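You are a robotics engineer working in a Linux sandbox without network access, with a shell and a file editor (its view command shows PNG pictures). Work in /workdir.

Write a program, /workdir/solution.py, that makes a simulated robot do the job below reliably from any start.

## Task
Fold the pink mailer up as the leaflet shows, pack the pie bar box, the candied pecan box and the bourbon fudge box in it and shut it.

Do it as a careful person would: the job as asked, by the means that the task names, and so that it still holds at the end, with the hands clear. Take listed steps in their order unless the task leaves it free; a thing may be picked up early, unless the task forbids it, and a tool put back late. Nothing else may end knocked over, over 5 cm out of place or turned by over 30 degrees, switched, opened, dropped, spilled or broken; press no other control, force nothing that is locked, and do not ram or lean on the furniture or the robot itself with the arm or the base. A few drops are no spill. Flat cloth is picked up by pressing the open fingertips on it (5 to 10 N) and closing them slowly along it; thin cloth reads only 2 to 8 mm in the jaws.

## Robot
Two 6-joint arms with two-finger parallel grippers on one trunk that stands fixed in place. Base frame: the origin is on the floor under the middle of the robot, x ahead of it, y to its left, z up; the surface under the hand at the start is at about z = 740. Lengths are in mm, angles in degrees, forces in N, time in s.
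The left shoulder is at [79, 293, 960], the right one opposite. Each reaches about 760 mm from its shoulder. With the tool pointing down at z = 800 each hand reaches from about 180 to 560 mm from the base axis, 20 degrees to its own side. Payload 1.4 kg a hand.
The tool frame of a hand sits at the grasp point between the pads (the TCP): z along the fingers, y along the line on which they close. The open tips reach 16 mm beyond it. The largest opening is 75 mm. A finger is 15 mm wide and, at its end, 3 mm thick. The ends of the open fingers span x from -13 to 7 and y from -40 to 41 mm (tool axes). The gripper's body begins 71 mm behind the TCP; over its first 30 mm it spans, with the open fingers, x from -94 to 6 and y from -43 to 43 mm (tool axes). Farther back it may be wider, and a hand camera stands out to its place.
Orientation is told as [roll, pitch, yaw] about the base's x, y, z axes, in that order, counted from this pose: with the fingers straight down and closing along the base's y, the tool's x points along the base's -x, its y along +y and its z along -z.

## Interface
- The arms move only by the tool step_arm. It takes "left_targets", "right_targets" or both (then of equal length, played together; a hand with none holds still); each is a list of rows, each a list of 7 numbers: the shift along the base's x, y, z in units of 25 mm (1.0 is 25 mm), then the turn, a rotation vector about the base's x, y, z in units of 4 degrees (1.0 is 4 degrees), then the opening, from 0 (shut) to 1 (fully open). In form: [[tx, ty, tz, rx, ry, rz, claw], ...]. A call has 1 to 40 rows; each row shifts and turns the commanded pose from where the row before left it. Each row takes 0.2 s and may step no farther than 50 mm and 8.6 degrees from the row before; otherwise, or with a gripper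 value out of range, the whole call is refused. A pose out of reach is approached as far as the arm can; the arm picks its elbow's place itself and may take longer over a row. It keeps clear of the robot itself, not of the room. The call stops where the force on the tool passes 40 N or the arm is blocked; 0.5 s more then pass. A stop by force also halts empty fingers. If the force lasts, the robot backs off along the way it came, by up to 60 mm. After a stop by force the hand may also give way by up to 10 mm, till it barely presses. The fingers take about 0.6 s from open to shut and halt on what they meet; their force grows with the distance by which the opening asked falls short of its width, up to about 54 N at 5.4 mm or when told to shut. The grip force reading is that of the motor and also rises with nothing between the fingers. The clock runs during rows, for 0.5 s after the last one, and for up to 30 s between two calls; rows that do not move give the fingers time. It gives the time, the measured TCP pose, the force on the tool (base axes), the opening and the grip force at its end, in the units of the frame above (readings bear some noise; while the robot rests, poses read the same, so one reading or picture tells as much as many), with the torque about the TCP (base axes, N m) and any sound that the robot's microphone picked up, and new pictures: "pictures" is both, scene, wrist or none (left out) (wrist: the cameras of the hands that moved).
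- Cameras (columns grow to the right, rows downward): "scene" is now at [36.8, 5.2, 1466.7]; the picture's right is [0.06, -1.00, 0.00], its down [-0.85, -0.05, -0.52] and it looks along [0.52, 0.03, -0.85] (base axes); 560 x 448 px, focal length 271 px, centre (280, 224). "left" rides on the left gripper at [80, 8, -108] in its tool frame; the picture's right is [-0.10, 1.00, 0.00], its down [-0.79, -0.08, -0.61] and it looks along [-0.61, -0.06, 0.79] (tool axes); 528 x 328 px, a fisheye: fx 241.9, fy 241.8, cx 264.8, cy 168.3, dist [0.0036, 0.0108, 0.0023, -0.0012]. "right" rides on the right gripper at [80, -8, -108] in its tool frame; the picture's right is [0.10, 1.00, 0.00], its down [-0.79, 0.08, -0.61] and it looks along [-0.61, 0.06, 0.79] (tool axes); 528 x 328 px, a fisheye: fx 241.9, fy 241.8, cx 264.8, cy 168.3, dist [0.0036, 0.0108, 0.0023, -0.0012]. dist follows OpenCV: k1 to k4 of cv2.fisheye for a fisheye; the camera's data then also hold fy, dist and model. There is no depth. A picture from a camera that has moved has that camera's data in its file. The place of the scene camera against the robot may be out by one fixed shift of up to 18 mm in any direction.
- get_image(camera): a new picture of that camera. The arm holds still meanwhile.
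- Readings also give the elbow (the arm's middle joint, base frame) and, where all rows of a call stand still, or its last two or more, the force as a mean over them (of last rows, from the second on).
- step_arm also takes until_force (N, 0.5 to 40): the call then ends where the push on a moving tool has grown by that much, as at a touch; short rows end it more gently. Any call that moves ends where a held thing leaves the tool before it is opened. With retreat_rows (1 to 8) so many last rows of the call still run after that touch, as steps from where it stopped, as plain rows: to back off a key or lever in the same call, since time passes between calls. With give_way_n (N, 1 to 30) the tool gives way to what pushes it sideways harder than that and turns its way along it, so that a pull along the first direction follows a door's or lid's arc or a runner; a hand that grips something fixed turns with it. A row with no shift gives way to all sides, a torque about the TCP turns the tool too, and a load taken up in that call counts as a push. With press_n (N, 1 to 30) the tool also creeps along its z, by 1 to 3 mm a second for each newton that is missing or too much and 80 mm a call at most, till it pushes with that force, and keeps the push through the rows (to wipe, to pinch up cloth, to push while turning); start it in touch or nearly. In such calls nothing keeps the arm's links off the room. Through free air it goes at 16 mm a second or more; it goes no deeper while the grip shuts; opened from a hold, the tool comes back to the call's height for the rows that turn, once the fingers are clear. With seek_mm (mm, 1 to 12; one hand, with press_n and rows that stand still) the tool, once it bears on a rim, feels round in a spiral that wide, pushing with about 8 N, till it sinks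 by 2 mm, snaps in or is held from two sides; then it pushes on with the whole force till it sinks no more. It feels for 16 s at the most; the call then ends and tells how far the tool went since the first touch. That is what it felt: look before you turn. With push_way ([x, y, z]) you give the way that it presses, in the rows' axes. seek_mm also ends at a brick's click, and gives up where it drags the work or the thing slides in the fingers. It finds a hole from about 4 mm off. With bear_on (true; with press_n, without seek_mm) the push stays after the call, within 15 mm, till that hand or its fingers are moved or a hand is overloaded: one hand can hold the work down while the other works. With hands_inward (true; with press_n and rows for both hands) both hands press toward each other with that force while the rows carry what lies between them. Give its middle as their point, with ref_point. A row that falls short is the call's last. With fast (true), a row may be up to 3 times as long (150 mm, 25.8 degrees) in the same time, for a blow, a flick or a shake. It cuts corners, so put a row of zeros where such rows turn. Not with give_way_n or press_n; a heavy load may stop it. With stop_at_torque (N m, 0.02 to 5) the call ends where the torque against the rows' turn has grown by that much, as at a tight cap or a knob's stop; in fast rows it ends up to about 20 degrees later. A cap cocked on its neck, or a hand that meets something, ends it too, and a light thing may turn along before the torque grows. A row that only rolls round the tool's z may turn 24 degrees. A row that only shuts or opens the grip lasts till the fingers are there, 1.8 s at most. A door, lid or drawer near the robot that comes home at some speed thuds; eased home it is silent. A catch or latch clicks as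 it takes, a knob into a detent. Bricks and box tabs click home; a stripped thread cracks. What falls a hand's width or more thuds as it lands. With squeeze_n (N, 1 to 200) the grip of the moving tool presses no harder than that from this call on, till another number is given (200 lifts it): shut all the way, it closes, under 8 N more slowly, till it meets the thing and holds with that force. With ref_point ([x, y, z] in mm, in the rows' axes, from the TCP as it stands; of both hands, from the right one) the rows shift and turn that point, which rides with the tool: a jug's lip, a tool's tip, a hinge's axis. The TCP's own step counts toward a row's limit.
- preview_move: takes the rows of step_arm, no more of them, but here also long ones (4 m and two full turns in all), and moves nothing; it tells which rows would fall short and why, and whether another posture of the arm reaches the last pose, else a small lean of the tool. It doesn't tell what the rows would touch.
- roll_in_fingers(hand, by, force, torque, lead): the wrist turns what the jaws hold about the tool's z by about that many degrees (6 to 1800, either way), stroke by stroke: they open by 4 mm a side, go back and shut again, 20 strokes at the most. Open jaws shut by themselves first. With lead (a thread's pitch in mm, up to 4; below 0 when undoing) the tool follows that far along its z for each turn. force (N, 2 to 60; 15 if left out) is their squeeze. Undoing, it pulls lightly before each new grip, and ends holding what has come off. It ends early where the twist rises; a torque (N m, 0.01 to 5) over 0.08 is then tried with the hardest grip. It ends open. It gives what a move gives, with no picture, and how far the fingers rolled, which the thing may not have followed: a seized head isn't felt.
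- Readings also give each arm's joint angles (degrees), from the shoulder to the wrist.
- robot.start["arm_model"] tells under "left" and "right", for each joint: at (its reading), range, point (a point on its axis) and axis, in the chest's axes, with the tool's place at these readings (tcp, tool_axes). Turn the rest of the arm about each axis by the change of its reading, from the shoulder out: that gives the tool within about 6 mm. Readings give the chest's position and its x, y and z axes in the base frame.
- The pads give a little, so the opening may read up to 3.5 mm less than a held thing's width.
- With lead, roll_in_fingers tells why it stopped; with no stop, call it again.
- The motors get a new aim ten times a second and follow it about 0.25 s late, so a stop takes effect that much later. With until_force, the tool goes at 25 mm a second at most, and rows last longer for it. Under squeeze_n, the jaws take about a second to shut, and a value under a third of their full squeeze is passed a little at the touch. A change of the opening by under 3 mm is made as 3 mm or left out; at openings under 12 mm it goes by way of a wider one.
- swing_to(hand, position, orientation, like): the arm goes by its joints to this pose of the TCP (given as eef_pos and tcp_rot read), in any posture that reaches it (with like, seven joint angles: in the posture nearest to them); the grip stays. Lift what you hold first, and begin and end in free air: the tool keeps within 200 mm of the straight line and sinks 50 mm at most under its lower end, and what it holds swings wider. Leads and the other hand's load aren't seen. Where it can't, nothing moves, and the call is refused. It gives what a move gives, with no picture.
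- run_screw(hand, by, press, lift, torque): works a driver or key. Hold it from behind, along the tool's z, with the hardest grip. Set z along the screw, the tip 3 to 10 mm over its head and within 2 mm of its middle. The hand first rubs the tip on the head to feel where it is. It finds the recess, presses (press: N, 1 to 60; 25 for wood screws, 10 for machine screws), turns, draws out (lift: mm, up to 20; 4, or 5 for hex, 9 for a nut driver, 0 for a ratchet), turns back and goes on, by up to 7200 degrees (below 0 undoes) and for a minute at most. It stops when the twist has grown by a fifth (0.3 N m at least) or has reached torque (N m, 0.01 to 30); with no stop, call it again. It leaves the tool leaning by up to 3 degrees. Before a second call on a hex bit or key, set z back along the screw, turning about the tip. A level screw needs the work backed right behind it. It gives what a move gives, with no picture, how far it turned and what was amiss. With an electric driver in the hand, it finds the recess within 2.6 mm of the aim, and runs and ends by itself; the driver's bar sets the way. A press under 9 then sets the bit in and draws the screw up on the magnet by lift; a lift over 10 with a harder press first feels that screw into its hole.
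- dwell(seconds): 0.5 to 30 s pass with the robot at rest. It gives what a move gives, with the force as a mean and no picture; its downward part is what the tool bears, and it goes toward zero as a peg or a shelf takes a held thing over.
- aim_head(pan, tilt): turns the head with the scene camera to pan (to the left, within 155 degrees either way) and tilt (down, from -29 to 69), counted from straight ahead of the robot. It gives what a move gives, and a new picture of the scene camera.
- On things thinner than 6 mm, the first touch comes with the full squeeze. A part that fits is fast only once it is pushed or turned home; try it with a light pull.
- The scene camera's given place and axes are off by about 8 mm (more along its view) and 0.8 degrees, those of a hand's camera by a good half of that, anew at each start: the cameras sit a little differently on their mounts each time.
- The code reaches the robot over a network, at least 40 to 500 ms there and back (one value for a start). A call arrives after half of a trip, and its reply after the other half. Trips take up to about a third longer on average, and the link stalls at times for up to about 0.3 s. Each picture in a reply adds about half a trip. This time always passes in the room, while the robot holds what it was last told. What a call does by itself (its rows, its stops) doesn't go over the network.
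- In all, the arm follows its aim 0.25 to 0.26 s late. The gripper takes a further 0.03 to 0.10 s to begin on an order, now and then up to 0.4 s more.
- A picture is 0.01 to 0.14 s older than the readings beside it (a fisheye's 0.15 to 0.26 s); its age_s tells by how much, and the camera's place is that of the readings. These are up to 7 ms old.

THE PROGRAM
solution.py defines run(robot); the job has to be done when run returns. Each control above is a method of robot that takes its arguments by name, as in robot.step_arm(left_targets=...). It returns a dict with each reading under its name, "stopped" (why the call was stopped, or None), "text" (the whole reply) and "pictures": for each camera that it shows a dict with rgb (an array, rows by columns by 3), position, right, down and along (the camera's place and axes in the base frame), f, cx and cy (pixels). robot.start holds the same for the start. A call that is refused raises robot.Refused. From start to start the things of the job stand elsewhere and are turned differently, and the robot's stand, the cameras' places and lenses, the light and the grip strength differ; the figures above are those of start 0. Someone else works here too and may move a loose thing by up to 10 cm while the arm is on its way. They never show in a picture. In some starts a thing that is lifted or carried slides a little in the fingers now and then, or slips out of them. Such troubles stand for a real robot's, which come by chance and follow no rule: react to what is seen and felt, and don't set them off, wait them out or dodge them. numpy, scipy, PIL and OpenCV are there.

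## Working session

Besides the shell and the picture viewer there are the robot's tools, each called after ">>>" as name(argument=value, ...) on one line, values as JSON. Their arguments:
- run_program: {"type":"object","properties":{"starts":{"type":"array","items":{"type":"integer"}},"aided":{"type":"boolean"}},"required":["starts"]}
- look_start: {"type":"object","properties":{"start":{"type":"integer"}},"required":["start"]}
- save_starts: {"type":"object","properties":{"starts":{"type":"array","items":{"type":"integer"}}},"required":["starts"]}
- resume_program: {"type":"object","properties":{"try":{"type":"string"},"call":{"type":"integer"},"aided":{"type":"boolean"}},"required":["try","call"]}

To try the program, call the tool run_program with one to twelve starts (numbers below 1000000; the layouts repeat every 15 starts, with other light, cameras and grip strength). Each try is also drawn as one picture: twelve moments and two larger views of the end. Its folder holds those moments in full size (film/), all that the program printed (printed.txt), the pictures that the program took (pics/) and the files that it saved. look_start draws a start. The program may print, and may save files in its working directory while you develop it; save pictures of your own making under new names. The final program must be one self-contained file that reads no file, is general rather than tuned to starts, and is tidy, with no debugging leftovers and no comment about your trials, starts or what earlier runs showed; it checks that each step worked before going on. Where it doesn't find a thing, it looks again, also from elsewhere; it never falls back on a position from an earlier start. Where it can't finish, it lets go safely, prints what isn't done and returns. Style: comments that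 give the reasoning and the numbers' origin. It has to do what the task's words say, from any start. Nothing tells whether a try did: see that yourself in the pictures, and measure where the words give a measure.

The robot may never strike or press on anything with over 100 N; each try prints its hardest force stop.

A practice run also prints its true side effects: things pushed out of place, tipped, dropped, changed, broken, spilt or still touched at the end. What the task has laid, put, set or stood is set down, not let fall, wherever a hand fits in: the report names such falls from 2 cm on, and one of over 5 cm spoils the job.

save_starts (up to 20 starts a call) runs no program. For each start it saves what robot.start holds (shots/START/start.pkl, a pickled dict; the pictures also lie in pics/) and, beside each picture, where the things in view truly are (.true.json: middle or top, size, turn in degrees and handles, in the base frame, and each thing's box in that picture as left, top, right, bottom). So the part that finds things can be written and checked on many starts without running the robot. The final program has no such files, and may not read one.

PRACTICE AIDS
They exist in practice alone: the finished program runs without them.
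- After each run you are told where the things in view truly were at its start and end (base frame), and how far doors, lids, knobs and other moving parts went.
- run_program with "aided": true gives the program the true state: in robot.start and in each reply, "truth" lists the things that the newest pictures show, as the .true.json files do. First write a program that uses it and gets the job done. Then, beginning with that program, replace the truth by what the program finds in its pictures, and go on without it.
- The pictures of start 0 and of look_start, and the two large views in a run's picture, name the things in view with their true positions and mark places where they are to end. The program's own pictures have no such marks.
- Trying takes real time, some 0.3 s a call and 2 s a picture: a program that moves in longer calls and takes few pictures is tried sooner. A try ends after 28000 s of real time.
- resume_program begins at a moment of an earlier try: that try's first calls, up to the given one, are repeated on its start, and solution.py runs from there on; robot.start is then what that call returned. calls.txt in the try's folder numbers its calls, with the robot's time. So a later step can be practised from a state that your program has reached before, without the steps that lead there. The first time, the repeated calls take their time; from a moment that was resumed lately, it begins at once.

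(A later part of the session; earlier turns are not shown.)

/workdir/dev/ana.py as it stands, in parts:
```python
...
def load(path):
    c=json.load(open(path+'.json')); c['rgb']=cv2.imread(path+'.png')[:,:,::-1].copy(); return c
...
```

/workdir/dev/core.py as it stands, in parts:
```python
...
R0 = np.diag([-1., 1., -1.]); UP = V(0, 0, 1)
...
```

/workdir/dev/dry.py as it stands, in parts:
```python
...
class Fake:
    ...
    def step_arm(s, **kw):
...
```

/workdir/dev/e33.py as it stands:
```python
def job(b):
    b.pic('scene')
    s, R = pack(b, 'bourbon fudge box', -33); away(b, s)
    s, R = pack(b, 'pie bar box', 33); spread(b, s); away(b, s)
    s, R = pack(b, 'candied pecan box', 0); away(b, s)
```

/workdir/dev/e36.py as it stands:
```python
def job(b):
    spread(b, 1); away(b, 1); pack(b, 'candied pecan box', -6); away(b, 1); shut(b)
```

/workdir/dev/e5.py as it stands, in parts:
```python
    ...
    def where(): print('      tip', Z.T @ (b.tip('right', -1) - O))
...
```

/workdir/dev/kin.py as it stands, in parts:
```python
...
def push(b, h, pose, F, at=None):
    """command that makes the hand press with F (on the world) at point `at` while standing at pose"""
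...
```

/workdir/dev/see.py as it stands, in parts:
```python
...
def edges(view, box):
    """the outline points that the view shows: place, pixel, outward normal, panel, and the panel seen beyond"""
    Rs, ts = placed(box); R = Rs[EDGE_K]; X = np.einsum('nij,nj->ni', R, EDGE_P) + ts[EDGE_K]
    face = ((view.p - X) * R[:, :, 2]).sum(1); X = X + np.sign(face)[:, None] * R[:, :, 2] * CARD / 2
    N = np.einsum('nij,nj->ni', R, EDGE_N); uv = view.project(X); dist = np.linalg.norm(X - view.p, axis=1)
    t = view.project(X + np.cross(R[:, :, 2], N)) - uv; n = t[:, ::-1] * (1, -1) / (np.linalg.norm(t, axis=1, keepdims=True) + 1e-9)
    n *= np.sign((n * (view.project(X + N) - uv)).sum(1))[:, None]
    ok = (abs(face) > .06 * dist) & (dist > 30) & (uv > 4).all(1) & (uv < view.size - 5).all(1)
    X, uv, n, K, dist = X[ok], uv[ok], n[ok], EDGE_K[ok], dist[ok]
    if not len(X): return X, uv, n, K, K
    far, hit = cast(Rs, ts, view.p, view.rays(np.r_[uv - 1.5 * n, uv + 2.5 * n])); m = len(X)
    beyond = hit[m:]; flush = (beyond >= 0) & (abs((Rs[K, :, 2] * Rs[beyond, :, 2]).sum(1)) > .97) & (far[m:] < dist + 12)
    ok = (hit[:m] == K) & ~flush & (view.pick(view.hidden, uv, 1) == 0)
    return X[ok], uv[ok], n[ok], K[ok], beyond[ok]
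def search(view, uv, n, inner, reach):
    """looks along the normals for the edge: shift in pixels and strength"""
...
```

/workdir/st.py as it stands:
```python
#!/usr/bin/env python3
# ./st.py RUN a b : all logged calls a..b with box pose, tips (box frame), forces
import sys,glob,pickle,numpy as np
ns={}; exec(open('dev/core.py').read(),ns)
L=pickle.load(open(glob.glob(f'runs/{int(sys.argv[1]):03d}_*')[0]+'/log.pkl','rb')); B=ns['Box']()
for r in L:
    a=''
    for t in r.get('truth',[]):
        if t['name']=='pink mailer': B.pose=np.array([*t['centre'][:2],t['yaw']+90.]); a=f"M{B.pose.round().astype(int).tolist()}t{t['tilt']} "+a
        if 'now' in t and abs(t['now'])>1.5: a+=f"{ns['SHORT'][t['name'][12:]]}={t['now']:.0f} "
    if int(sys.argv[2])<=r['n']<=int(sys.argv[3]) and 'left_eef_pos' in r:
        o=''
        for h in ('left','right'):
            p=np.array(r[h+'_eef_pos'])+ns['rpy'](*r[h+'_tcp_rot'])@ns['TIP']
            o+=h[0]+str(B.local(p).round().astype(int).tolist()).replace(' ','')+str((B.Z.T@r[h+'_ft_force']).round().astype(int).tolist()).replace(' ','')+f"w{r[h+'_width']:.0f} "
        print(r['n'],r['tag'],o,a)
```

View /workdir/tmp/a.png

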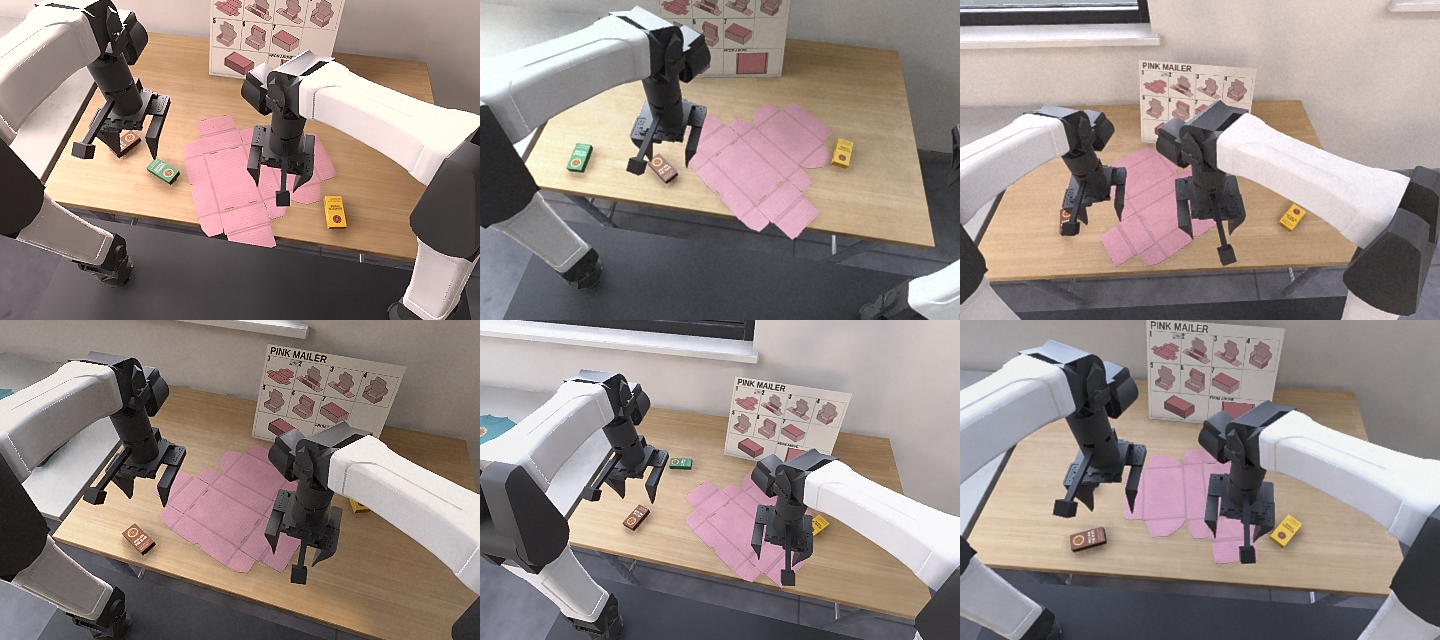

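```bash
cd /workdir && mkdir -p src && cat > src/p1.py <<'E'
"""Fold a flat roll-end mailer, pack three small boxes in it and shut it.

Plan
  1. Find the flat blank and use its known outline to calibrate both arms and all three cameras.
  2. Put the goods out of the way, then fold in the leaflet's order: front and back walls, ears,
     side walls with their inner walls and tabs, lid wings.
  3. Pack the goods side by side and shut the lid with wings and tuck flap inside.
After every step both hands withdraw and the three cameras measure the mailer's place and all its
creases. The next step is chosen from that measurement, so a step that failed is simply done again.

Units: mm, degrees, N. "Box frame": origin under the middle of the mailer's floor, X toward the lid,
Y to its left, Z up from the table. A side s is +1 for left and -1 for right.
"""
import copy

import cv2
import numpy as np
from scipy.spatial.transform import Rotation

# ------------------------------------------------------------------------------------- geometry


def V(*a):
    return np.array(a, float)


def unit(v):
    return v / np.linalg.norm(v)


def cos(a):
    return np.cos(np.radians(a))


def sin(a):
    return np.sin(np.radians(a))


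def wrap(a):
    return (a + 180) % 360 - 180


def rv(*v):
    """Rotation matrix of a rotation vector in degrees."""
    return cv2.Rodrigues(np.radians(V(*v)))[0]


def to_rv(R):
    return np.degrees(Rotation.from_matrix(R).as_rotvec())


def yawed(a):
    return rv(0, 0, a)


UP = V(0, 0, 1)
DOWNWARD = np.diag([-1., 1., -1.])      # tool axes with the fingers straight down
HAND = {1: 'left', -1: 'right'}
TIP = V(1, 0, 16)                       # fingertips in the tool frame
TABLE = 740.
CARD = 2.6                              # thickness of the board


def lean(s, tilt, fwd=0, yaw=0):
    """Tool axes: turned inward by yaw, then leaning out to side s by tilt and pointing ahead by fwd."""
    return rv(-s * tilt, -fwd, 0) @ yawed(-s * yaw) @ DOWNWARD


def square(s, tilt, fwd):
    """Like lean, but the jaws close exactly across a crease that runs along X."""
    return rv(-s * tilt, 0, 0) @ rv(0, -fwd, 0) @ DOWNWARD


def _panels():
    """name: (parent, point on the hinge, direction away from it, outline), measured on the flat blank."""
    panels = {
        'floor': (None, None, None, [(-64, -103), (64, -103), (64, 103), (-64, 103)]),
        'front': ('floor', (-64, 0), (-1, 0), [(-64, -100), (-64, 100), (-127, 100), (-127, 12), (-119, 7),
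                                               (-117, 0), (-119, -7), (-127, -12), (-127, -100)]),
        'back': ('floor', (64, 0), (1, 0), [(64, -100), (127, -100), (127, 100), (64, 100)]),
        'lid': ('back', (127, 0), (1, 0), [(127, -93), (251, -93), (251, 93), (127, 93)]),
        'tuck': ('lid', (251, 0), (1, 0), [(251, -87), (290, -87), (303, -78), (308, -62), (308, 62),
                                           (303, 78), (290, 87), (251, 87)])}
    ear = [(66, 100), (125, 100), (122.5, 133), (110, 158.4), (66, 158.4)]
    wing = [(128, 92), (246.5, 92), (226, 145.5), (190, 146), (175, 142), (155, 130), (137.5, 113.5)]
    for s, side in HAND.items():
        for name, parent, y, outline in (
                ('front ear', 'front', 100, [(-x, y) for x, y in ear]),
                ('back ear', 'back', 100, ear),
                ('wing', 'lid', 92, wing),
                ('outer', 'floor', 103, [(-64, 103), (64, 103), (64, 166), (-64, 166)]),
                ('top', side + ' outer', 166, [(-62, 166), (62, 166), (62, 173), (-62, 173)]),
                ('inner', side + ' top', 173, [(-61, 173), (61, 173), (59.5, 233.5), (-59.5, 233.5)])):
            panels[f'{side} {name}'] = (parent, (0, s * y), (0, s), [(x, s * y) for x, y in outline])
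    return panels


PANELS = _panels()
NAMES = list(PANELS)
PARENT = [NAMES.index(p[0]) if p[0] else -1 for p in PANELS.values()]
HINGE = np.array([(*(p[1] or (0, 0)), 0) for p in PANELS.values()], float)
AXIS = np.array([(p[2][1], -p[2][0], 0) if p[2] else (0, 0, 0) for p in PANELS.values()], float)


class Box:
    """The mailer's state: x, y, yaw, then the angle of each panel against its parent."""

    def __init__(self, pose=(0, 0, 0)):
        self.state = np.r_[pose, np.zeros(len(NAMES) - 1)]

    def __getitem__(self, name):
        return self.state[2 + NAMES.index(name)]

    def __setitem__(self, name, angle):
        self.state[2 + NAMES.index(name)] = angle

    @property
    def pose(self):
        return self.state[:3]

    @property
    def axes(self):
        return yawed(self.state[2])

    def but(self, pose=None, **angles):
        box = copy.deepcopy(self)
        if pose is not None:
            box.state[:3] = pose
        for name, angle in angles.items():
            box[name] = angle
        return box

    def to_base(self, p):
        return V(*self.state[:2], TABLE) + np.asarray(p, float) @ self.axes.T

    def from_base(self, p):
        return (p - V(*self.state[:2], TABLE)) @ self.axes

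    def frames(self):
        """For each panel the rotation and shift that take its flat coordinates to the base frame."""
        Rs, ts = [self.axes], [self.to_base((0, 0, CARD / 2))]
        for k in range(1, len(NAMES)):
            R, t, Q = Rs[PARENT[k]], ts[PARENT[k]], rv(*AXIS[k] * self.state[2 + k])
            Rs.append(R @ Q)
            ts.append(t + R @ (HINGE[k] - Q @ HINGE[k]))
        return np.array(Rs), np.array(ts)

    def on(self, name, *p):
        """Box-frame place of the point that lies at p when the panel is flat."""
        Rs, ts = self.frames()
        k = NAMES.index(name)
        return self.from_base(Rs[k] @ V(*p) + ts[k])


class Arm:
    """Kinematics of one arm from the robot's own model."""

    def __init__(self, start, hand):
        model = start['arm_model'][hand]
        chest, origin = np.array(start['chest axes'], float).T, V(*start['chest position'])
        self.used = [i for i, r in enumerate(model['range']) if r[1] > r[0]]
        self.q0, self.limits, points, axes = (np.array(model[k], float)[self.used]
                                              for k in ('at', 'range', 'point', 'axis'))
        self.points = points @ chest.T + origin
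        self.axes = np.array([unit(chest @ a) for a in axes])
        self.p0 = chest @ model['tcp'] + origin
        self.R0 = Rotation.from_matrix(chest @ np.array(model['tool_axes']).T).as_matrix()
        self.offsets = np.zeros(6)      # true joint angles less their readings

    def fk(self, q):
        """TCP, tool axes, and a point and the direction of each joint's axis."""
        R, t, points, axes = np.eye(3), np.zeros(3), [], []
        for axis, point, angle in zip(self.axes, self.points, q - self.q0):
            points.append(R @ point + t)
            axes.append(R @ axis)
            Q = rv(*axis * angle)
            R, t = R @ Q, t + R @ (point - Q @ point)
        return R @ self.p0 + t, R @ self.R0, np.array(points), np.array(axes)

    def ik(self, p, R, q):
        """Damped least squares from q; gives the joints and the miss (mm; 1 rad counts 200 mm)."""
        for _ in range(40):
            p1, R1, points, axes = self.fk(q)
            miss = np.r_[p - p1, 200 * np.radians(to_rv(R @ R1.T))]
            if np.linalg.norm(miss) < .05:
                break
            J = np.vstack([np.cross(axes, p1 - points).T, 200 * axes.T])
            d = np.degrees(np.linalg.solve(J.T @ J + 25 * np.eye(6), J.T @ miss))
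            q = np.clip(q + d * min(1, 20 / (abs(d).max() + 1e-9)), *self.limits.T)
        return q, np.linalg.norm(miss)

    def shifted(self, p, R, q, dq):
        """The pose (p, R) near joints q after these joints have turned by dq."""
        (p1, R1), (p2, R2) = self.fk(q)[:2], self.fk(q + dq)[:2]
        return p + p2 - p1, R2 @ R1.T @ R

    def slack(self, way):
        """Degrees to the nearest joint stop in this pose, below 0 if it is out of reach.

        The elbow's last 15 degrees are not counted: a straight arm cannot push."""
        q, miss = self.ik(way.tcp(), way.R, self.q0)
        room = np.minimum(q - self.limits[:, 0], self.limits[:, 1] - q) - V(0, 0, 15, 0, 0, 0)
        return -miss if miss > 1 else room.min()


class Way:
    """A waypoint: tip place p, tool axes R, opening w, and the force F to put on the work.

    p is the place of the finger on the tool's +y or -y side (finger = 1, -1) or lies midway (0)."""

    def __init__(self, p, R, w=0., finger=0, F=(0, 0, 0)):
        self.p, self.R, self.w, self.finger, self.F = V(*p), R, w, finger, V(*F)

    def tcp(self):
        return self.p - self.R @ (TIP + V(0, self.finger * self.w / 2, 0))

    def but(self, shift=(0, 0, 0), w=None, F=None):
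        return Way(self.p + shift, self.R, self.w if w is None else w, self.finger, self.F if F is None else F)

E
cat > src/p2.py <<'E'

# --------------------------------------------------------------------------------------- vision


class View:
    """One picture with its camera: place p and axes R (right, down, along) in the base frame."""

    def __init__(self, picture, p, R):
        self.p, self.R = p, R
        self.f = V(picture['f'], picture.get('fy', picture['f']))
        self.centre = V(picture['cx'], picture['cy'])
        self.dist = picture.get('dist')
        rgb = np.asarray(picture['rgb'])
        self.size = V(rgb.shape[1], rgb.shape[0])
        # Differences of log colours depend little on shading; the 12 keeps dark pixels from being noisy.
        self.log = np.log(cv2.GaussianBlur(rgb.astype(np.float32), (0, 0), .7) + 12)
        self.pink = (self.log[..., 0] + self.log[..., 2]) / 2 - self.log[..., 1]
        self.hidden = np.zeros(rgb.shape[:2], np.uint8)
        if self.dist is not None:       # the black corners of a fisheye picture
            black = cv2.morphologyEx((rgb.max(2) < 14).astype(np.uint8), cv2.MORPH_OPEN, np.ones((5, 5)))
            self.hidden = cv2.dilate(black, np.ones((9, 9)))
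        self.card = None

    def _bend(self, t):
        return 1 + t * t * np.polyval(np.asarray(self.dist)[::-1], t * t)

    def project(self, P):
        d = (P - self.p) @ self.R
        if self.dist is None:
            return self.centre + self.f * d[..., :2] / np.maximum(d[..., 2:], 20)
        r = np.linalg.norm(d[..., :2], axis=-1, keepdims=True) + 1e-9
        t = np.arctan2(r, d[..., 2:])
        return self.centre + self.f * d[..., :2] / r * t * self._bend(np.minimum(t, 1.6))

    def rays(self, uv):
        xy = (uv - self.centre) / self.f
        r = np.linalg.norm(xy, axis=-1, keepdims=True) + 1e-9
        t = np.arctan(r) if self.dist is None else r / self._bend(r / self._bend(r))
        return np.concatenate([xy / r * np.sin(t), np.cos(t)], -1) @ self.R.T

    @staticmethod
    def pick(image, uv, outside=0):
        """The image's values at the pixels uv."""
        grid = uv.astype(np.float32).reshape(len(uv), -1, 2)
        values = cv2.remap(image, grid, None, cv2.INTER_LINEAR, borderValue=outside)
        return values.reshape(*uv.shape[:-1], *image.shape[2:])

    def fill(self, outlines, hull=False):
        """Mask of the polygons (or of their convex hulls) whose corners are given in the base frame."""
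        mask = np.zeros_like(self.hidden)
        for outline in outlines:
            uv = np.round(self.project(outline) * 8).astype(np.int32)
            cv2.fillPoly(mask, [cv2.convexHull(uv) if hull else uv], 1, shift=3)
        return mask

    def hide(self, solids):
        """Leaves out what these convex solids cover, and rates every other pixel from -1 to 1 for card."""
        ahead = [P[(P - self.p) @ self.R[:, 2] > 20] for P in solids]
        self.hidden |= cv2.dilate(self.fill([P for P in ahead if len(P) > 2], hull=True), np.ones((5, 5)))
        # Wood is the least pink large surface; the card lies 0.16 to 0.28 above it, grey 0.04.
        wood = np.percentile(self.pink[self.hidden == 0], 20)
        self.card = np.clip((self.pink - wood - .11) / .04, -1, 1) * (self.hidden == 0)


def cuboid(lo, hi):
    return np.array([(x, y, z) for x in (lo[0], hi[0]) for y in (lo[1], hi[1]) for z in (lo[2], hi[2])], float)


def arm_solids(arm, q, width, own_camera):
    """Convex solids round an arm; its own camera sees only the gripper."""
    p, R, joints, _ = arm.fk(q)
    # A finger widens from its tip to its carriage, by 45 degrees on the tool's -x side.
    finger = np.vstack([cuboid((-8, -2, 18), (9, 5, 18)), cuboid((-58, -2, -34), (10, 27, -34)),
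                        cuboid((-96, -2, -66), (10, 29, -50))]) + (0, width / 2, 0)
    parts = [finger, finger * (1, -1, 1), cuboid((-96, -45, -90), (10, 45, -54))]
    if own_camera:
        return [P @ R.T + p for P in parts]
    parts += [cuboid((-80, -36, -200), (-8, 36, -86)), cuboid((-10, -22, -140), (104, 22, -104))]
    ball = np.vstack([cuboid((-.6,) * 3, (.6,) * 3), np.eye(3), -np.eye(3)])
    links = [np.vstack([joints[i] + r * ball, joints[i + 1] + r * ball])
             for i, r in ((1, 70), (2, 60), (3, 62), (4, 50))]
    return [P @ R.T + p for P in parts] + links


PLATE = cuboid((0, -420, 850), (165, 420, 890))         # the plate that the arms stand on


def _outlines():
    """Points every 6 mm along each panel's outline with outward normals, and each panel's convex hull."""
    panel, points, normals, hulls = [], [], [], []
    for k, name in enumerate(NAMES):
        corners = np.array(PANELS[name][3], np.float32)
        if cv2.contourArea(corners, True) < 0:
            corners = corners[::-1]
        for a, b in zip(corners, np.roll(corners, -1, 0)):
            n = max(1, round(np.linalg.norm(b - a) / 6))
            along = unit(b - a)
            for t in (np.arange(n) + .5) / n:
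                panel.append(k)
                points.append((*(a + t * (b - a)), 0))
                normals.append((along[1], -along[0], 0))
        hull = cv2.convexHull(corners)[:, 0].astype(float)
        out = np.array([unit(e)[::-1] * (1, -1) for e in np.roll(hull, -1, 0) - hull])
        hulls.append((out.T, (out * hull).sum(1)))
    return np.array(panel), np.array(points, float), np.array(normals, float), hulls


EDGE_PANEL, EDGE_POINT, EDGE_NORMAL, HULLS = _outlines()
EDGE_SPLIT = np.flatnonzero(np.diff(EDGE_PANEL)) + 1
MOVES = np.eye(len(NAMES), dtype=bool)                  # MOVES[k, j]: panel k swings with crease j
for _k in range(1, len(NAMES)):
    MOVES[_k] |= MOVES[PARENT[_k]]


def outline_points(Rs, ts):
    return np.einsum('nij,nj->ni', Rs[EDGE_PANEL], EDGE_POINT) + ts[EDGE_PANEL]


def outlines(box):
    return np.split(outline_points(*box.frames()), EDGE_SPLIT)


def overlap(views, box):
    """Card pixels less other pixels inside the mailer's silhouette, summed over the views."""
    polygons = outlines(box)
    return sum(float(np.vdot(view.fill(polygons).astype(np.float32), view.card)) for view in views)


def cast(Rs, ts, eye, rays):
    """Distance along each ray to the first panel that it meets, and that panel (-1: none)."""
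    far, hit = np.full(len(rays), np.inf), np.full(len(rays), -1)
    for k, (R, t, (normals, reach)) in enumerate(zip(Rs, ts, HULLS)):
        o, d = (eye - t) @ R, rays @ R
        u = (np.sign(o[2]) * CARD / 2 - o[2]) / (d[:, 2] + 1e-12)
        met = (u > 0) & (u < far) & ((o[:2] + u[:, None] * d[:, :2]) @ normals < reach + .4).all(1)
        far[met], hit[met] = u[met], k
    return far, hit


def visible_edges(view, Rs, ts):
    """Outline points that the view shows: place, pixel, outward normal, panel, whether card lies behind."""
    R = Rs[EDGE_PANEL]
    X = outline_points(Rs, ts)
    facing = ((view.p - X) * R[:, :, 2]).sum(1)
    X = X + np.sign(facing)[:, None] * R[:, :, 2] * CARD / 2
    out = np.einsum('nij,nj->ni', R, EDGE_NORMAL)
    uv, distance = view.project(X), np.linalg.norm(X - view.p, axis=1)
    along = view.project(X + np.cross(R[:, :, 2], out)) - uv
    n = along[:, ::-1] * (1, -1) / (np.linalg.norm(along, axis=1, keepdims=True) + 1e-9)
    n *= np.sign((n * (view.project(X + out) - uv)).sum(1))[:, None]
    far, hit = cast(Rs, ts, view.p, view.rays(np.clip(np.r_[uv - 1.5 * n, uv + 2.5 * n], 0, view.size)))
    inside, beyond = np.split(hit, 2)
    flush = (abs((R[:, :, 2] * Rs[beyond, :, 2]).sum(1)) > .97) & (far[len(X):] < distance + 12)
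    shown = ((inside == EDGE_PANEL) & ~flush & (abs(facing) > .06 * distance)
             & (uv > 4).all(1) & (uv < view.size - 5).all(1) & (view.pick(view.hidden, uv, 1) == 0))
    return X[shown], uv[shown], n[shown], EDGE_PANEL[shown], beyond[shown] >= 0


def seek_edges(view, uv, n, inner, reach):
    """Looks along the normals for the edge; gives its offset in pixels and its strength.

    Against the table an edge is a drop in pinkness; against other card it is a step in brightness."""
    steps = np.arange(-reach - 2, reach + 3.)
    line = uv[:, None] + steps[:, None] * n[:, None]

    def drop(image):
        p = view.pick(image, line)
        return (p[:, :-4] + p[:, 1:-3] - p[:, 3:-1] - p[:, 4:]) / 2

    r = drop(view.pink) / .2
    r = np.where(inner[:, None], np.maximum(r, abs(drop(view.log[..., 0])) / .3), r)
    hidden = view.pick(view.hidden, line, 1) > 0
    r[hidden[:, :-4] | hidden[:, 4:]] = 0
    near = np.exp(-.5 * (steps[2:-2] / reach) ** 2)
    i = ((np.minimum(r, 1) + .2 * r) * near)[:, 1:-1].argmax(1) + 1
    a, b, c = (r[np.arange(len(i)), i + k] for k in (-1, 0, 1))
    return steps[2:-2][i] + np.clip((a - c) / (2 * np.minimum(a - 2 * b + c, -1e-6)), -1, 1), b


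def fit_edges(views, box, spread, play, reaches):
    """Robust least squares of the mailer's state and of a small shift of each camera on the edges seen.

    spread and play are the standard deviations expected of the state and of a camera (mm, degrees).
    Box and views are changed. Gives the edges' information matrix and the share of the silhouette matched."""
    m = len(box.state)
    prior = np.diag(1 / np.r_[spread, np.tile(np.repeat(play, 3), len(views))] ** 2)
    total = np.zeros(len(prior))
    for reach in reaches:
        Rs, ts = box.frames()
        hinges, axes = np.einsum('kij,kj->ki', Rs, HINGE) + ts, np.einsum('kij,kj->ki', Rs, AXIS)
        axes[0] = UP
        rows = []
        for i, view in enumerate(views):
            X, uv, n, panel, inner = visible_edges(view, Rs, ts)
            if not len(X):
                continue
            offset, strength = seek_edges(view, uv, n, inner, reach)
            G = np.stack([((view.project(X + e / 10) - uv) * n).sum(1) * 10 for e in np.eye(3)], 1)
            J = np.zeros((len(X), len(prior)))
            J[:, :2] = G[:, :2]
            J[:, 2:m] = np.radians((np.cross(axes, X[:, None] - hinges) * G[:, None]).sum(2)) * MOVES[panel]
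            J[:, m + 6 * i:m + 6 * i + 6] = -np.c_[G, np.radians(np.cross(X - view.p, G))]
            rows.append((J, offset, strength, inner))
        if not rows:
            return 0 * prior, 0
        J, offset, strength, inner = map(np.concatenate, zip(*rows))
        trust = np.clip((strength - .2) / .3, 0, 1) * np.where(inner, .3, 1) / 4     # 2 px for a good edge
        x = np.zeros(len(prior))
        for k in range(8):
            miss = offset - J @ x
            w = trust / (1 + (miss / max(.8, reach / (2 + 1.2 * k))) ** 2) ** 2
            info = J.T @ (J * w[:, None])
            x = np.linalg.solve(info + prior, J.T @ (w * offset) - prior @ total)
        total += x
        box.state += x[:m]
        for view, d in zip(views, x[m:].reshape(-1, 6)):
            view.p, view.R = view.p + d[:3], rv(*d[3:]) @ view.R
    return info, ((abs(miss) < 1.5) & (strength > .3) & ~inner).sum() / max(40, (~inner).sum())


def climb(score, x, steps, halvings):
    """Coordinate ascent of score from x, in steps that are halved so many times."""
    x, best = V(*x), score(x)
    for size in .5 ** np.arange(halvings + 1):
        for _ in range(12):
            trials = [x + sign * size * d for d in np.diag(steps) for sign in (1, -1)]
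            scores = [score(t) for t in trials]
            if max(scores) <= best:
                break
            x, best = trials[int(np.argmax(scores))], max(scores)
    return x, best


def search_pose(views, box):
    """The mailer's pose from anywhere on the table, for its present shape; views[0] is the scene camera's."""
    view = views[0]
    centres = [P.mean(0) for P in outlines(box.but((0, 0, 0)))]
    probes = np.vstack([c + .75 * (P[::5] - c) for c, P in zip(centres, outlines(box.but((0, 0, 0))))])
    grid = np.array([(x, y, 0) for x in range(220, 700, 15) for y in range(-360, 400, 15)], float)
    card, found = cv2.GaussianBlur(view.card, (0, 0), 1.5), []
    for yaw in range(-180, 180, 10):
        score = view.pick(card, view.project(grid[:, None] + probes @ yawed(yaw).T)).mean(1)
        pose = (*grid[score.argmax(), :2], yaw)
        found.append((overlap(views, box.but(pose)), pose))
    tops = [climb(lambda p: overlap(views, box.but(p)), pose, (12, 12, 4), 2) for _, pose in sorted(found)[-4:]]
    return max(tops, key=lambda top: top[1])[0]


def scan_creases(views, box, names):
    """Tries each named crease over its whole range. The expected angle wins where the views cannot tell."""
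    expected = box.but()
    for name in 2 * list(names):
        low = -70 if name == 'lid' else -30 if 'ear' in name else 0
        angles = np.r_[box[name], np.arange(low, 125, 7.)]
        scores = [overlap(views, box.but(**{name: a})) - .6 * abs(a - expected[name]) for a in angles]
        box[name] = angles[int(np.argmax(scores))]


def lock_on(view, box):
    """Turns a camera that may be off by many degrees until the mailer's silhouette falls on the card."""
    mask, card = (cv2.resize(a.astype(np.float32), None, fx=.25, fy=.25, interpolation=cv2.INTER_AREA)
                  for a in (view.fill(outlines(box)), view.card))
    match = cv2.matchTemplate(np.pad(card, 12), mask, cv2.TM_CCORR)
    du, dv = np.degrees((V(*cv2.minMaxLoc(match)[3]) - 12) * 4 / view.f)
    view.R = view.R @ rv(dv, -du, 0)


GOOD = V(90, 46, 20)                    # length, width and height of each small box
GOODS = ('pie bar', 'candied pecan', 'bourbon fudge')


def good_corners(pose, z=TABLE):
    return cuboid(-GOOD * (.5, .5, 0), GOOD * (.5, .5, 1)) @ yawed(pose[2]).T + (*pose[:2], z)


def colour_map(view, name, box):
    """Rates each pixel from -1 to 1 for the colour of this good, and from 0 to 1 for bare wood.

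    Against the wood the pie bar box is redder (pinkness +0.1), the pecan box greener (red -0.3) and the
    fudge box lacks blue (-0.5)."""
    red, yellow = view.log[..., 0] - view.log[..., 1], view.log[..., 1] - view.log[..., 2]
    shown = (view.hidden == 0) & (cv2.dilate(view.fill(outlines(box)), np.ones((3, 3))) == 0)
    table = view.fill([cuboid((300, -480, TABLE), (680, 540, TABLE))], hull=True).astype(bool) & shown
    red, yellow = red - np.median(red[table]), yellow - np.median(yellow[table])
    rating = {'pie bar': np.minimum((red - yellow - .08) / .06, (red + .03) / .04),
              'candied pecan': np.minimum((yellow - red - .09) / .06, (-red - .1) / .06),
              'bourbon fudge': (yellow - .17) / .1}[name]
    wood = (abs(red) < .06) & (abs(yellow) < .1)
    return np.clip(rating, -1, 1) * shown, np.where(shown, wood, .6).astype(np.float32)


def find_good(views, name, box):
    """Pose (x, y, direction of the long side) of a good on the table, or None; views[0] does the search."""
    maps = [colour_map(view, name, box) for view in views]
    px = 4
    xs, ys = np.arange(170, 790, px), np.arange(-580, 660, px)
    plan = np.stack([*np.meshgrid(xs, ys, indexing='ij'), np.full((len(xs), len(ys)), TABLE + 14)], -1)
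    colour, wood = (views[0].pick(a, views[0].project(plan)) for a in maps[0])
    u, v = np.mgrid[-20:21, -20:21] * px
    best = (-9,)
    for yaw in range(0, 180, 12):
        # Distance outside the good's rectangle: its colour within, wood in a ring round it.
        d = np.maximum(abs(u * cos(yaw) + v * sin(yaw)) - GOOD[0] / 2, abs(v * cos(yaw) - u * sin(yaw)) - GOOD[1] / 2)
        inside, ring = (k.astype(np.float32) / k.sum() for k in (d < 0, (d > 10) & (d < 24)))
        score = cv2.filter2D(colour, -1, inside - ring / 2) + cv2.filter2D(wood, -1, ring)
        i, j = np.unravel_index(score.argmax(), score.shape)
        best = max(best, (score[i, j], (xs[i], ys[j], yaw)))

    def match(pose):
        return sum(float((view.fill([good_corners(pose)], hull=True) * m[0]).sum()) for view, m in zip(views, maps))

    pose, _ = climb(match, best[1], (6, 6, 8), 3)
    masks = [view.fill([good_corners(pose)], hull=True) for view in views]
    area = sum(int(mask.sum()) for mask in masks)
    return pose if match(pose) > .2 * area > 0 else None

E
cat > src/p3.py <<'E'

# --------------------------------------------------------------------------------------- motion

STIFFNESS = V(300, 350, 400, 13, 15, 9)     # of the joints' servos, N m / rad, measured by pressing on the table


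class Failed(Exception):
    """A step did not go as it should; the hands back out and the state is measured anew."""


class Bot:
    """The robot in calibrated coordinates, with what is known of the mailer and the goods."""

    def __init__(self, robot):
        self.robot, self.reply = robot, robot.start
        self.arm = {s: Arm(robot.start, hand) for s, hand in HAND.items()}
        self.mount = {s: np.zeros(6) for s in (1, -1, 0)}       # each camera's shift and turn; 0 is the head's
        self.box = Box()
        self.station = 0            # the box's yaw for which the tool axes given to way() hold as they are
        self.clicks = 0
        self.aim = {s: self.read_pose(s) for s in HAND}
        self.opening = {s: min(75., self.width(s)) for s in HAND}
        self.target = {s: self.here(s) for s in HAND}
        self.trail = []

    def read(self, s, name):
        return np.array(self.reply[f'{HAND[s]}_{name}'], float)

    def read_pose(self, s):
        turn = Rotation.from_euler('xyz', self.read(s, 'tcp_rot'), degrees=True).as_matrix()
        return self.read(s, 'eef_pos'), turn @ DOWNWARD

    def joints(self, s):
        return self.read(s, 'joint angles')[self.arm[s].used]

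    def width(self, s):
        return float(self.read(s, 'width'))

    def force(self, s):
        return self.read(s, 'ft_force')

    def pose(self, s):
        return self.arm[s].shifted(*self.read_pose(s), self.joints(s), self.arm[s].offsets)

    def tip(self, s, finger=0):
        p, R = self.pose(s)
        return p + R @ (TIP + V(0, finger * self.width(s) / 2, 0))

    def here(self, s):
        return Way(self.tip(s), self.pose(s)[1], self.opening[s])

    def way(self, p, R, w=0., finger=0, F=(0, 0, 0)):
        """A waypoint whose place and force are given in the box frame."""
        return Way(self.box.to_base(p), yawed(self.box.pose[2] - self.station) @ R, w, finger, self.box.axes @ V(*F))

    def order(self, s, way):
        """The pose to command for a waypoint: beyond it by as much as the soft joints yield to its force."""
        arm = self.arm[s]
        q, _ = arm.ik(way.tcp(), way.R, self.joints(s))
        _, _, points, axes = arm.fk(q)
        torque = np.cross(axes, (way.p - points) / 1000) @ way.F
        return arm.shifted(way.tcp(), way.R, q, np.degrees(torque / STIFFNESS) - arm.offsets)

    def go(self, ways, step=25, turn=6, hold=0, may_stop=False, **options):
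        """Moves the hands through their waypoints ({side: Way or list}) together, a row at most step mm and
        turn degrees, then holds for so many rows. Raises Failed on a stop unless may_stop."""
        ways = {s: w if isinstance(w, list) else [w] for s, w in ways.items()}
        rows, legs = {s: [] for s in ways}, []
        for k in range(max(map(len, ways.values()))):
            leg = {s: w[min(k, len(w) - 1)] for s, w in ways.items()}
            moves = {}
            for s, way in leg.items():
                p, R = self.order(s, way)
                moves[s] = (p - self.aim[s][0], to_rv(R @ self.aim[s][1].T), self.opening[s], way.w)
                self.aim[s], self.opening[s] = (p, R), way.w
            n = max(int(max(np.linalg.norm(d) / step, np.linalg.norm(r) / turn)) + 1 for d, r, _, _ in moves.values())
            for s, (d, r, w0, w1) in moves.items():
                rows[s] += [[*d / n / 25, *r / n / 4, (w0 + (w1 - w0) * (i + 1) / n) / 75] for i in range(n)]
            legs += [leg] * n
        for s in rows:
            rows[s] += [[0] * 6 + [self.opening[s] / 75]] * hold
        legs += legs[-1:] * hold
        for first in range(0, len(legs), 40):
            call = {HAND[s] + '_targets': [[*map(float, row[:6]), float(np.clip(row[6], 0, 1))]
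                                           for row in rows[s][first:first + 40]] for s in rows}
            call.update({k: v for k, v in options.items() if k != 'pictures' or first + 40 >= len(legs)})
            self.reply = self.robot.step_arm(**call)
            self.clicks += self.reply['text'].count('click')
            stopped = self.reply['stopped'] or ('out of reach' if 'out of reach' in self.reply['text'] else '')
            done = min(first + 40, len(legs))
            if stopped:
                row = re.search(r'row (\d+)', self.reply['stopped'] or self.reply['text'])
                done = min(done, first + int(row.group(1))) if row else done
            for leg in legs[first:done]:
                if not self.trail or leg is not self.trail[-1][0]:
                    self.trail.append((leg, {s: self.target[s] for s in leg}))
                    self.target.update(leg)
            if stopped:
                break
        if not stopped:
            return True
        # After a stop the robot takes the poses that it has reached as its commands.
        for s in HAND if self.reply['stopped'] else ways:
            self.aim[s] = self.read_pose(s)
        if 'held thing' in stopped and not may_stop:
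            # A flap that slips from between the jaws ends a call too; it is no obstacle.
            rest = [leg for k, leg in enumerate(legs[done - 1:]) if k == 0 or leg is not legs[done + k - 2]]
            ways = {s: [leg.get(s, self.target[s]) for leg in rest] for s in HAND}
            return self.go(ways, step, turn, hold, **options)
        if not may_stop:
            raise Failed(stopped)
        return False

    def camera(self, s, picture):
        """Calibrated place and axes of the head's camera (s = 0) or of a hand's."""
        p = V(*picture['position'])
        R = Rotation.from_matrix(np.array([picture[k] for k in ('right', 'down', 'along')]).T).as_matrix()
        if s:
            (p0, R0), (p1, R1) = self.read_pose(s), self.pose(s)
            p, R = p1 + R1 @ R0.T @ (p - p0), R1 @ R0.T @ R
        return p + R @ self.mount[s][:3], R @ rv(*self.mount[s][3:])

    def views(self):
        """The pictures of the last reply, {0: head, 1: left, -1: right}, with the robot masked out."""
        views = {}
        for s, name in ((0, 'scene'), *HAND.items()):
            picture = self.reply['pictures'].get(name)
            if picture is not None:
                views[s] = View(picture, *self.camera(s, picture))
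                solids = [] if s else [PLATE]
                for k, arm in self.arm.items():
                    solids += arm_solids(arm, self.joints(k) + arm.offsets, self.width(k), k == s)
                views[s].hide(solids)
        return views

E
sed -i 's/^import copy$/import copy\nimport re/' src/p1.py
grep -h "row " runs/0[3-7]*/printed.txt | sed 's/.*\] //' | cut -c1-230 | grep -o "\(The\|Stopped\|stopped\|Row\|the\) .*" | sed 's/[0-9.]\+/N/g' | sort | uniq -c | sort -rn | head -8; cat dev/e24.py; python3 - <<'E'
import pickle,glob,re,collections
C=collections.Counter()
for d in sorted(glob.glob('/workdir/runs/0[1-7]*/log.pkl')):
    for r in pickle.load(open(d,'rb')):
        if r.get('stopped') or 'out of reach' in r.get('text',''):
            C[re.sub(r'[0-9.]+','N',str(r.get('stopped'))+' || '+' '.join(l for l in r['text'].split('\n') if 'reach' in l))[:330]]+=1
for k,v in C.most_common(9): print(v,k)
E
```

```text
      9 stopped in row N (right hand): the force on the tool passed its limit at N N (the readings are from after the stop); the commande
      8 stopped in row N (left hand): the held thing left the tool; the commanded pose is now the measured one
      3 stopped in row N (right hand): the held thing left the tool; the commanded pose is now the measured one
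      2 stopped in row N (right hand): the force on the tool passed its limit at N N (the readings are from after the stop); the command
      1 the arm can: row N (row N: joint N at its end (N is at the shoulder); short by N
      1 stopped in row N (left hand): the force on the tool passed its limit at N N (the readings are from after the stop); the commanded
      1 stopped in row N (left hand): the force on the tool passed its limit at N N (the readings are from after the stop); the command
def job(b):
    b.last['right'] = b.way((-9, -15, CARD), lean(-1, 20, 20), F=(0, 0, -14)); s = 1; n = 'L'
    raise_side(b, s); roll_side(b, s); press_side(b, s)
14 stopped in row N (right hand): the force on the tool passed its limit at N N (the readings are from after the stop); the commanded pose is now the measured one || 
8 None || right hand out of reach, approached as far as the arm can: row N (row N: joint N at its end (N is at the shoulder); short by N mm and N degrees)
8 stopped in row N (left hand): the held thing left the tool; the commanded pose is now the measured one || 
7 None || right hand out of reach, approached as far as the arm can: row N (row N: the arm can't take that pose from this posture; short by N mm and N degrees)
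5 stopped in row N (left hand): the force on the tool passed its limit at N N (the readings are from after the stop); the commanded pose is now the measured one || 
3 stopped in row N (right hand): the held thing left the tool; the commanded pose is now the measured one || 
1 None || right hand out of reach, approached as far as the arm can: row N (row N: the arm would meet the robot's body; short by N mm and N degrees)
1 None || left hand out of reach, approached as far as the arm can: row N (row N: the arm would meet the robot's body; short by N mm and N degrees)
1 stopped in row N (left hand): the arm was blocked (forearm on something outside); the commanded pose is now the measured one || left hand out of reach, approached as far as the arm can: row N (row N: joint N at its end (N is at the shoulder); short by N mm and N degrees)
```

```bash
cd /workdir && for r in 049 060 069; do echo "## $r"; awk '/^def job/,/^RESUME = \{/' runs/${r}_*/solution.py | grep -v ^RESUME | cut -c1-330; done; ./st.py 49 126 132 | cut -c1-210; ./st.py 41 28 90 | grep -v " via \| hold " | cut -c1-175 | awk 'NR%2==1'
```

```text
## 049
def job(b):
    b.cmd['left'][:2] = b.pos('left'), b.rot('left')
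    RH = lean(-1, 20, 20); R = lean(1, 15, 42); b.blind = 1
    b.go('lid back', left=[rise(b, 1, 30), b.way((-10, 40, 85), R), b.way((50, 40, 105), R), b.way((100, 40, 125), R), b.way((145, 40, 112), R)], step=15, hold=5, pictures='both')
    b.go('lid back', left=[b.way((90, 40, 130), R), b.way((20, 100, 130), R), b.way((-25, 240, 110), lean(1, 9, 10), 44, 1)], pictures='both'); b.blind = 0; b.expect(lid=-28)
    b.go('off', step=12, pictures='both', right=[b.way((20, -99, 32), square(-1, 0, 48), 12), b.way((20, -99, 32), square(-1, 0, 48), 36), b.way((10, -99, 110), square(-1, 0, 40), 36)])
    via(b, -1, b.way((-10, -50, 120), RH), b.way((0, -18, 70), RH))
    hold(b, -1, 0, -15, RH, 16)
    fold_side(b, 1)
## 060
def job(b):
    s = 1; h = 'left'; X = 5; b.blind = 1
    b.last['right'] = b.way((-8, -14, CARD), lean(-1, 20, 20), F=(0, 0, -13))
    W = lambda w, z, D=0: b.way((X, s * 99, z), square(s, 0, 25), w, F=(0, 0, -D))
    b.go('home', step=4, hold=1, pictures='wrist', left=W(0, 22, 12))
    b.go('off', step=12, squeeze_n=200, **{h: [b.here(h).but(w=36), b.here(h).but(w=36), W(36, 110)]}); b.blind = 0
    leave(b, -1); move_box(b, 1, V(385, 0, 0)); via(b, 1, b.way((-50, 220, 150), lean(1, 25, 15)))
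    enter(b, -1); fold_wing(b, 1, 125); leave(b, -1)
    enter(b, 1); fold_wing(b, -1, 150); leave(b, 1)
## 069
def job(b):
    spread(b, 1); away(b, 1); pack(b, 'candied pecan box', -6); away(b, 1); shut(b)
126 lid back l[124,46,102][-8,3,3]w0 r[7,-95,12][-1,0,28]w9  M[453, 9, 10]t0 Rout=90 Rin=90 Rbe=90 Rtop=91 Rfe=90 lid=-53 tuck=44 bw=85 Lbe=79 fw=89 
127 lid back l[-30,223,109][-3,1,0]w44 r[7,-95,12][-2,0,26]w9  M[453, 9, 10]t0 Rout=90 Rin=90 Rbe=90 Rtop=91 Rfe=90 bw=86 fw=89 Lfe=84 
128 off l[-20,226,110][0,0,0]w44 r[13,-96,107][1,0,-2]w36  M[447, 6, 11]t0 Rtop=90 Rin=90 Rout=90 Rbe=90 Rfe=90 lid=-26 bw=87 fw=89 
129 via l[-20,226,110][-1,0,0]w44 r[-2,-16,70][-4,-2,1]w0  M[447, 6, 11]t0 Rtop=90 fw=89 Rin=90 Rout=90 bw=87 Rfe=90 Rbe=90 lid=-26 
130 hold over l[-20,226,110][0,0,0]w44 r[-1,-12,25][0,-1,1]w0  M[447, 6, 11]t0 fw=89 Rin=90 bw=87 Rout=90 Rfe=90 Rtop=90 Rbe=90 Lfe=84 lid=-26 Lbe=79 
131 hold touch l[-20,226,110][0,0,0]w44 r[-5,-14,6][-5,-4,15]w0  M[447, 6, 11]t0 fw=89 Rin=90 Rout=90 Rfe=90 bw=87 Rtop=90 Rbe=90 Lfe=84 Lbe=79 
132 hold l[-20,226,110][-1,0,0]w44 r[-9,-15,3][0,-4,25]w0  M[447, 6, 11]t0 fw=89 Rin=90 Rout=90 Rfe=90 bw=87 Rtop=90 Rbe=90 Lfe=84 Lbe=79 
32 rock l[-68,-14,2][-2,1,15]w0 r[89,-18,204][2,1,-3]w0  M[391, 55, -87]t47 fw=46 lid=17 tuck=55 bw=11 Rout=-4 
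35  l[-137,24,68][-1,0,0]w43 r[61,-17,71][1,-3,0]w0  M[394, 34, -86]t0 fw=15 lid=6 
41 crank l[-17,22,36][-3,-2,10]w0 r[13,-14,5][5,2,19]w0  M[396, 37, -86]t0 fw=142 Lfe=-14 Rfe=-14 lid=6 
43 ease l[-16,23,28][3,2,6]w0 r[13,-14,5][4,0,20]w0  M[396, 37, -86]t0 fw=152 Lfe=-50 Rfe=-50 lid=6 
46 crank82 l[-12,22,25][0,1,9]w0 r[79,-2,91][3,-1,2]w0  M[395, 46, -86]t0 fw=156 lid=15 bw=76 Lfe=-56 tuck=55 Rfe=-56 
48 crank152 l[-12,22,25][1,0,7]w0 r[17,-1,39][7,1,18]w0  M[395, 46, -86]t0 bw=140 fw=156 lid=-17 Lfe=-57 Lbe=-5 tuck=41 Rbe=-5 Rfe=-57 
50 press l[-212,8,99][0,-1,-2]w0 r[14,-4,26][6,1,28]w0  M[395, 46, -85]t0 bw=150 fw=93 tuck=44 Rbe=-30 Lbe=-30 Rfe=-31 Lfe=-31 
54 pinch l[-58,61,40][1,1,0]w3 r[375,-112,161][1,0,0]w0  M[399, 49, -81]t0 fw=95 Lfe=-31 bw=84 Lbe=-13 Rfe=-31 tuck=44 
58 pinch l[-139,188,160][0,0,0]w0 r[-67,-64,40][0,-1,1]w2  M[408, 41, -17]t1 Rfe=-31 fw=94 Rbe=-13 bw=81 Lfe=-31 
61  l[-112,170,42][-1,-1,2]w0 r[-17,-23,71][-2,-2,1]w0  M[427, 5, 1]t0 fw=93 Lfe=-31 bw=79 Rfe=-31 Rbe=-13 
67 Lfe l[-51,60,20][2,1,-3]w0 r[-20,-24,3][-3,-6,26]w0  M[431, 6, 1]t0 Lfe=163 fw=84 bw=79 Rfe=-31 Rbe=-13 Lbe=-13 
70 Lbe l[19,112,25][3,1,-2]w0 r[-20,-24,3][-4,-5,26]w0  M[431, 6, 1]t0 Lbe=77 fw=84 Lfe=84 bw=85 Rfe=-31 Rbe=-13 
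72 back l[19,151,27][1,-1,-3]w0 r[-20,-24,3][-3,-5,27]w0  M[431, 6, 1]t0 fw=84 Lbe=79 Lfe=84 bw=71 Rfe=-31 Rbe=-13 
75  l[-17,28,71][-2,2,2]w0 r[-109,-168,41][1,1,1]w0  M[431, 6, 1]t0 Rfe=-31 fw=84 Lfe=84 Lbe=79 bw=71 
81 Rfe l[-22,26,3][-2,4,25]w0 r[-50,-57,22][4,0,-2]w0  M[439, 8, 2]t0 Rfe=166 fw=86 Lfe=84 Lbe=79 bw=72 Rbe=-13 
83 upright l[-22,26,4][-2,4,24]w0 r[-80,-83,32][-11,-8,5]w0  M[440, 8, 2]t0 Rfe=85 fw=92 Lfe=84 Lbe=79 bw=72 Rbe=-13 
87 Rbe l[-22,25,4][-2,4,25]w0 r[50,-58,28][-3,-2,2]w0  M[440, 8, 2]t0 Rbe=163 fw=92 Lfe=84 bw=72 Rfe=85 Lbe=79 
89 upright l[-22,25,4][-2,5,26]w0 r[73,-86,28][1,-1,-1]w0  M[440, 8, 2]t0 Rbe=84 fw=92 Lfe=84 Lbe=79 bw=92 Rwing=-12 Rfe=85 
```

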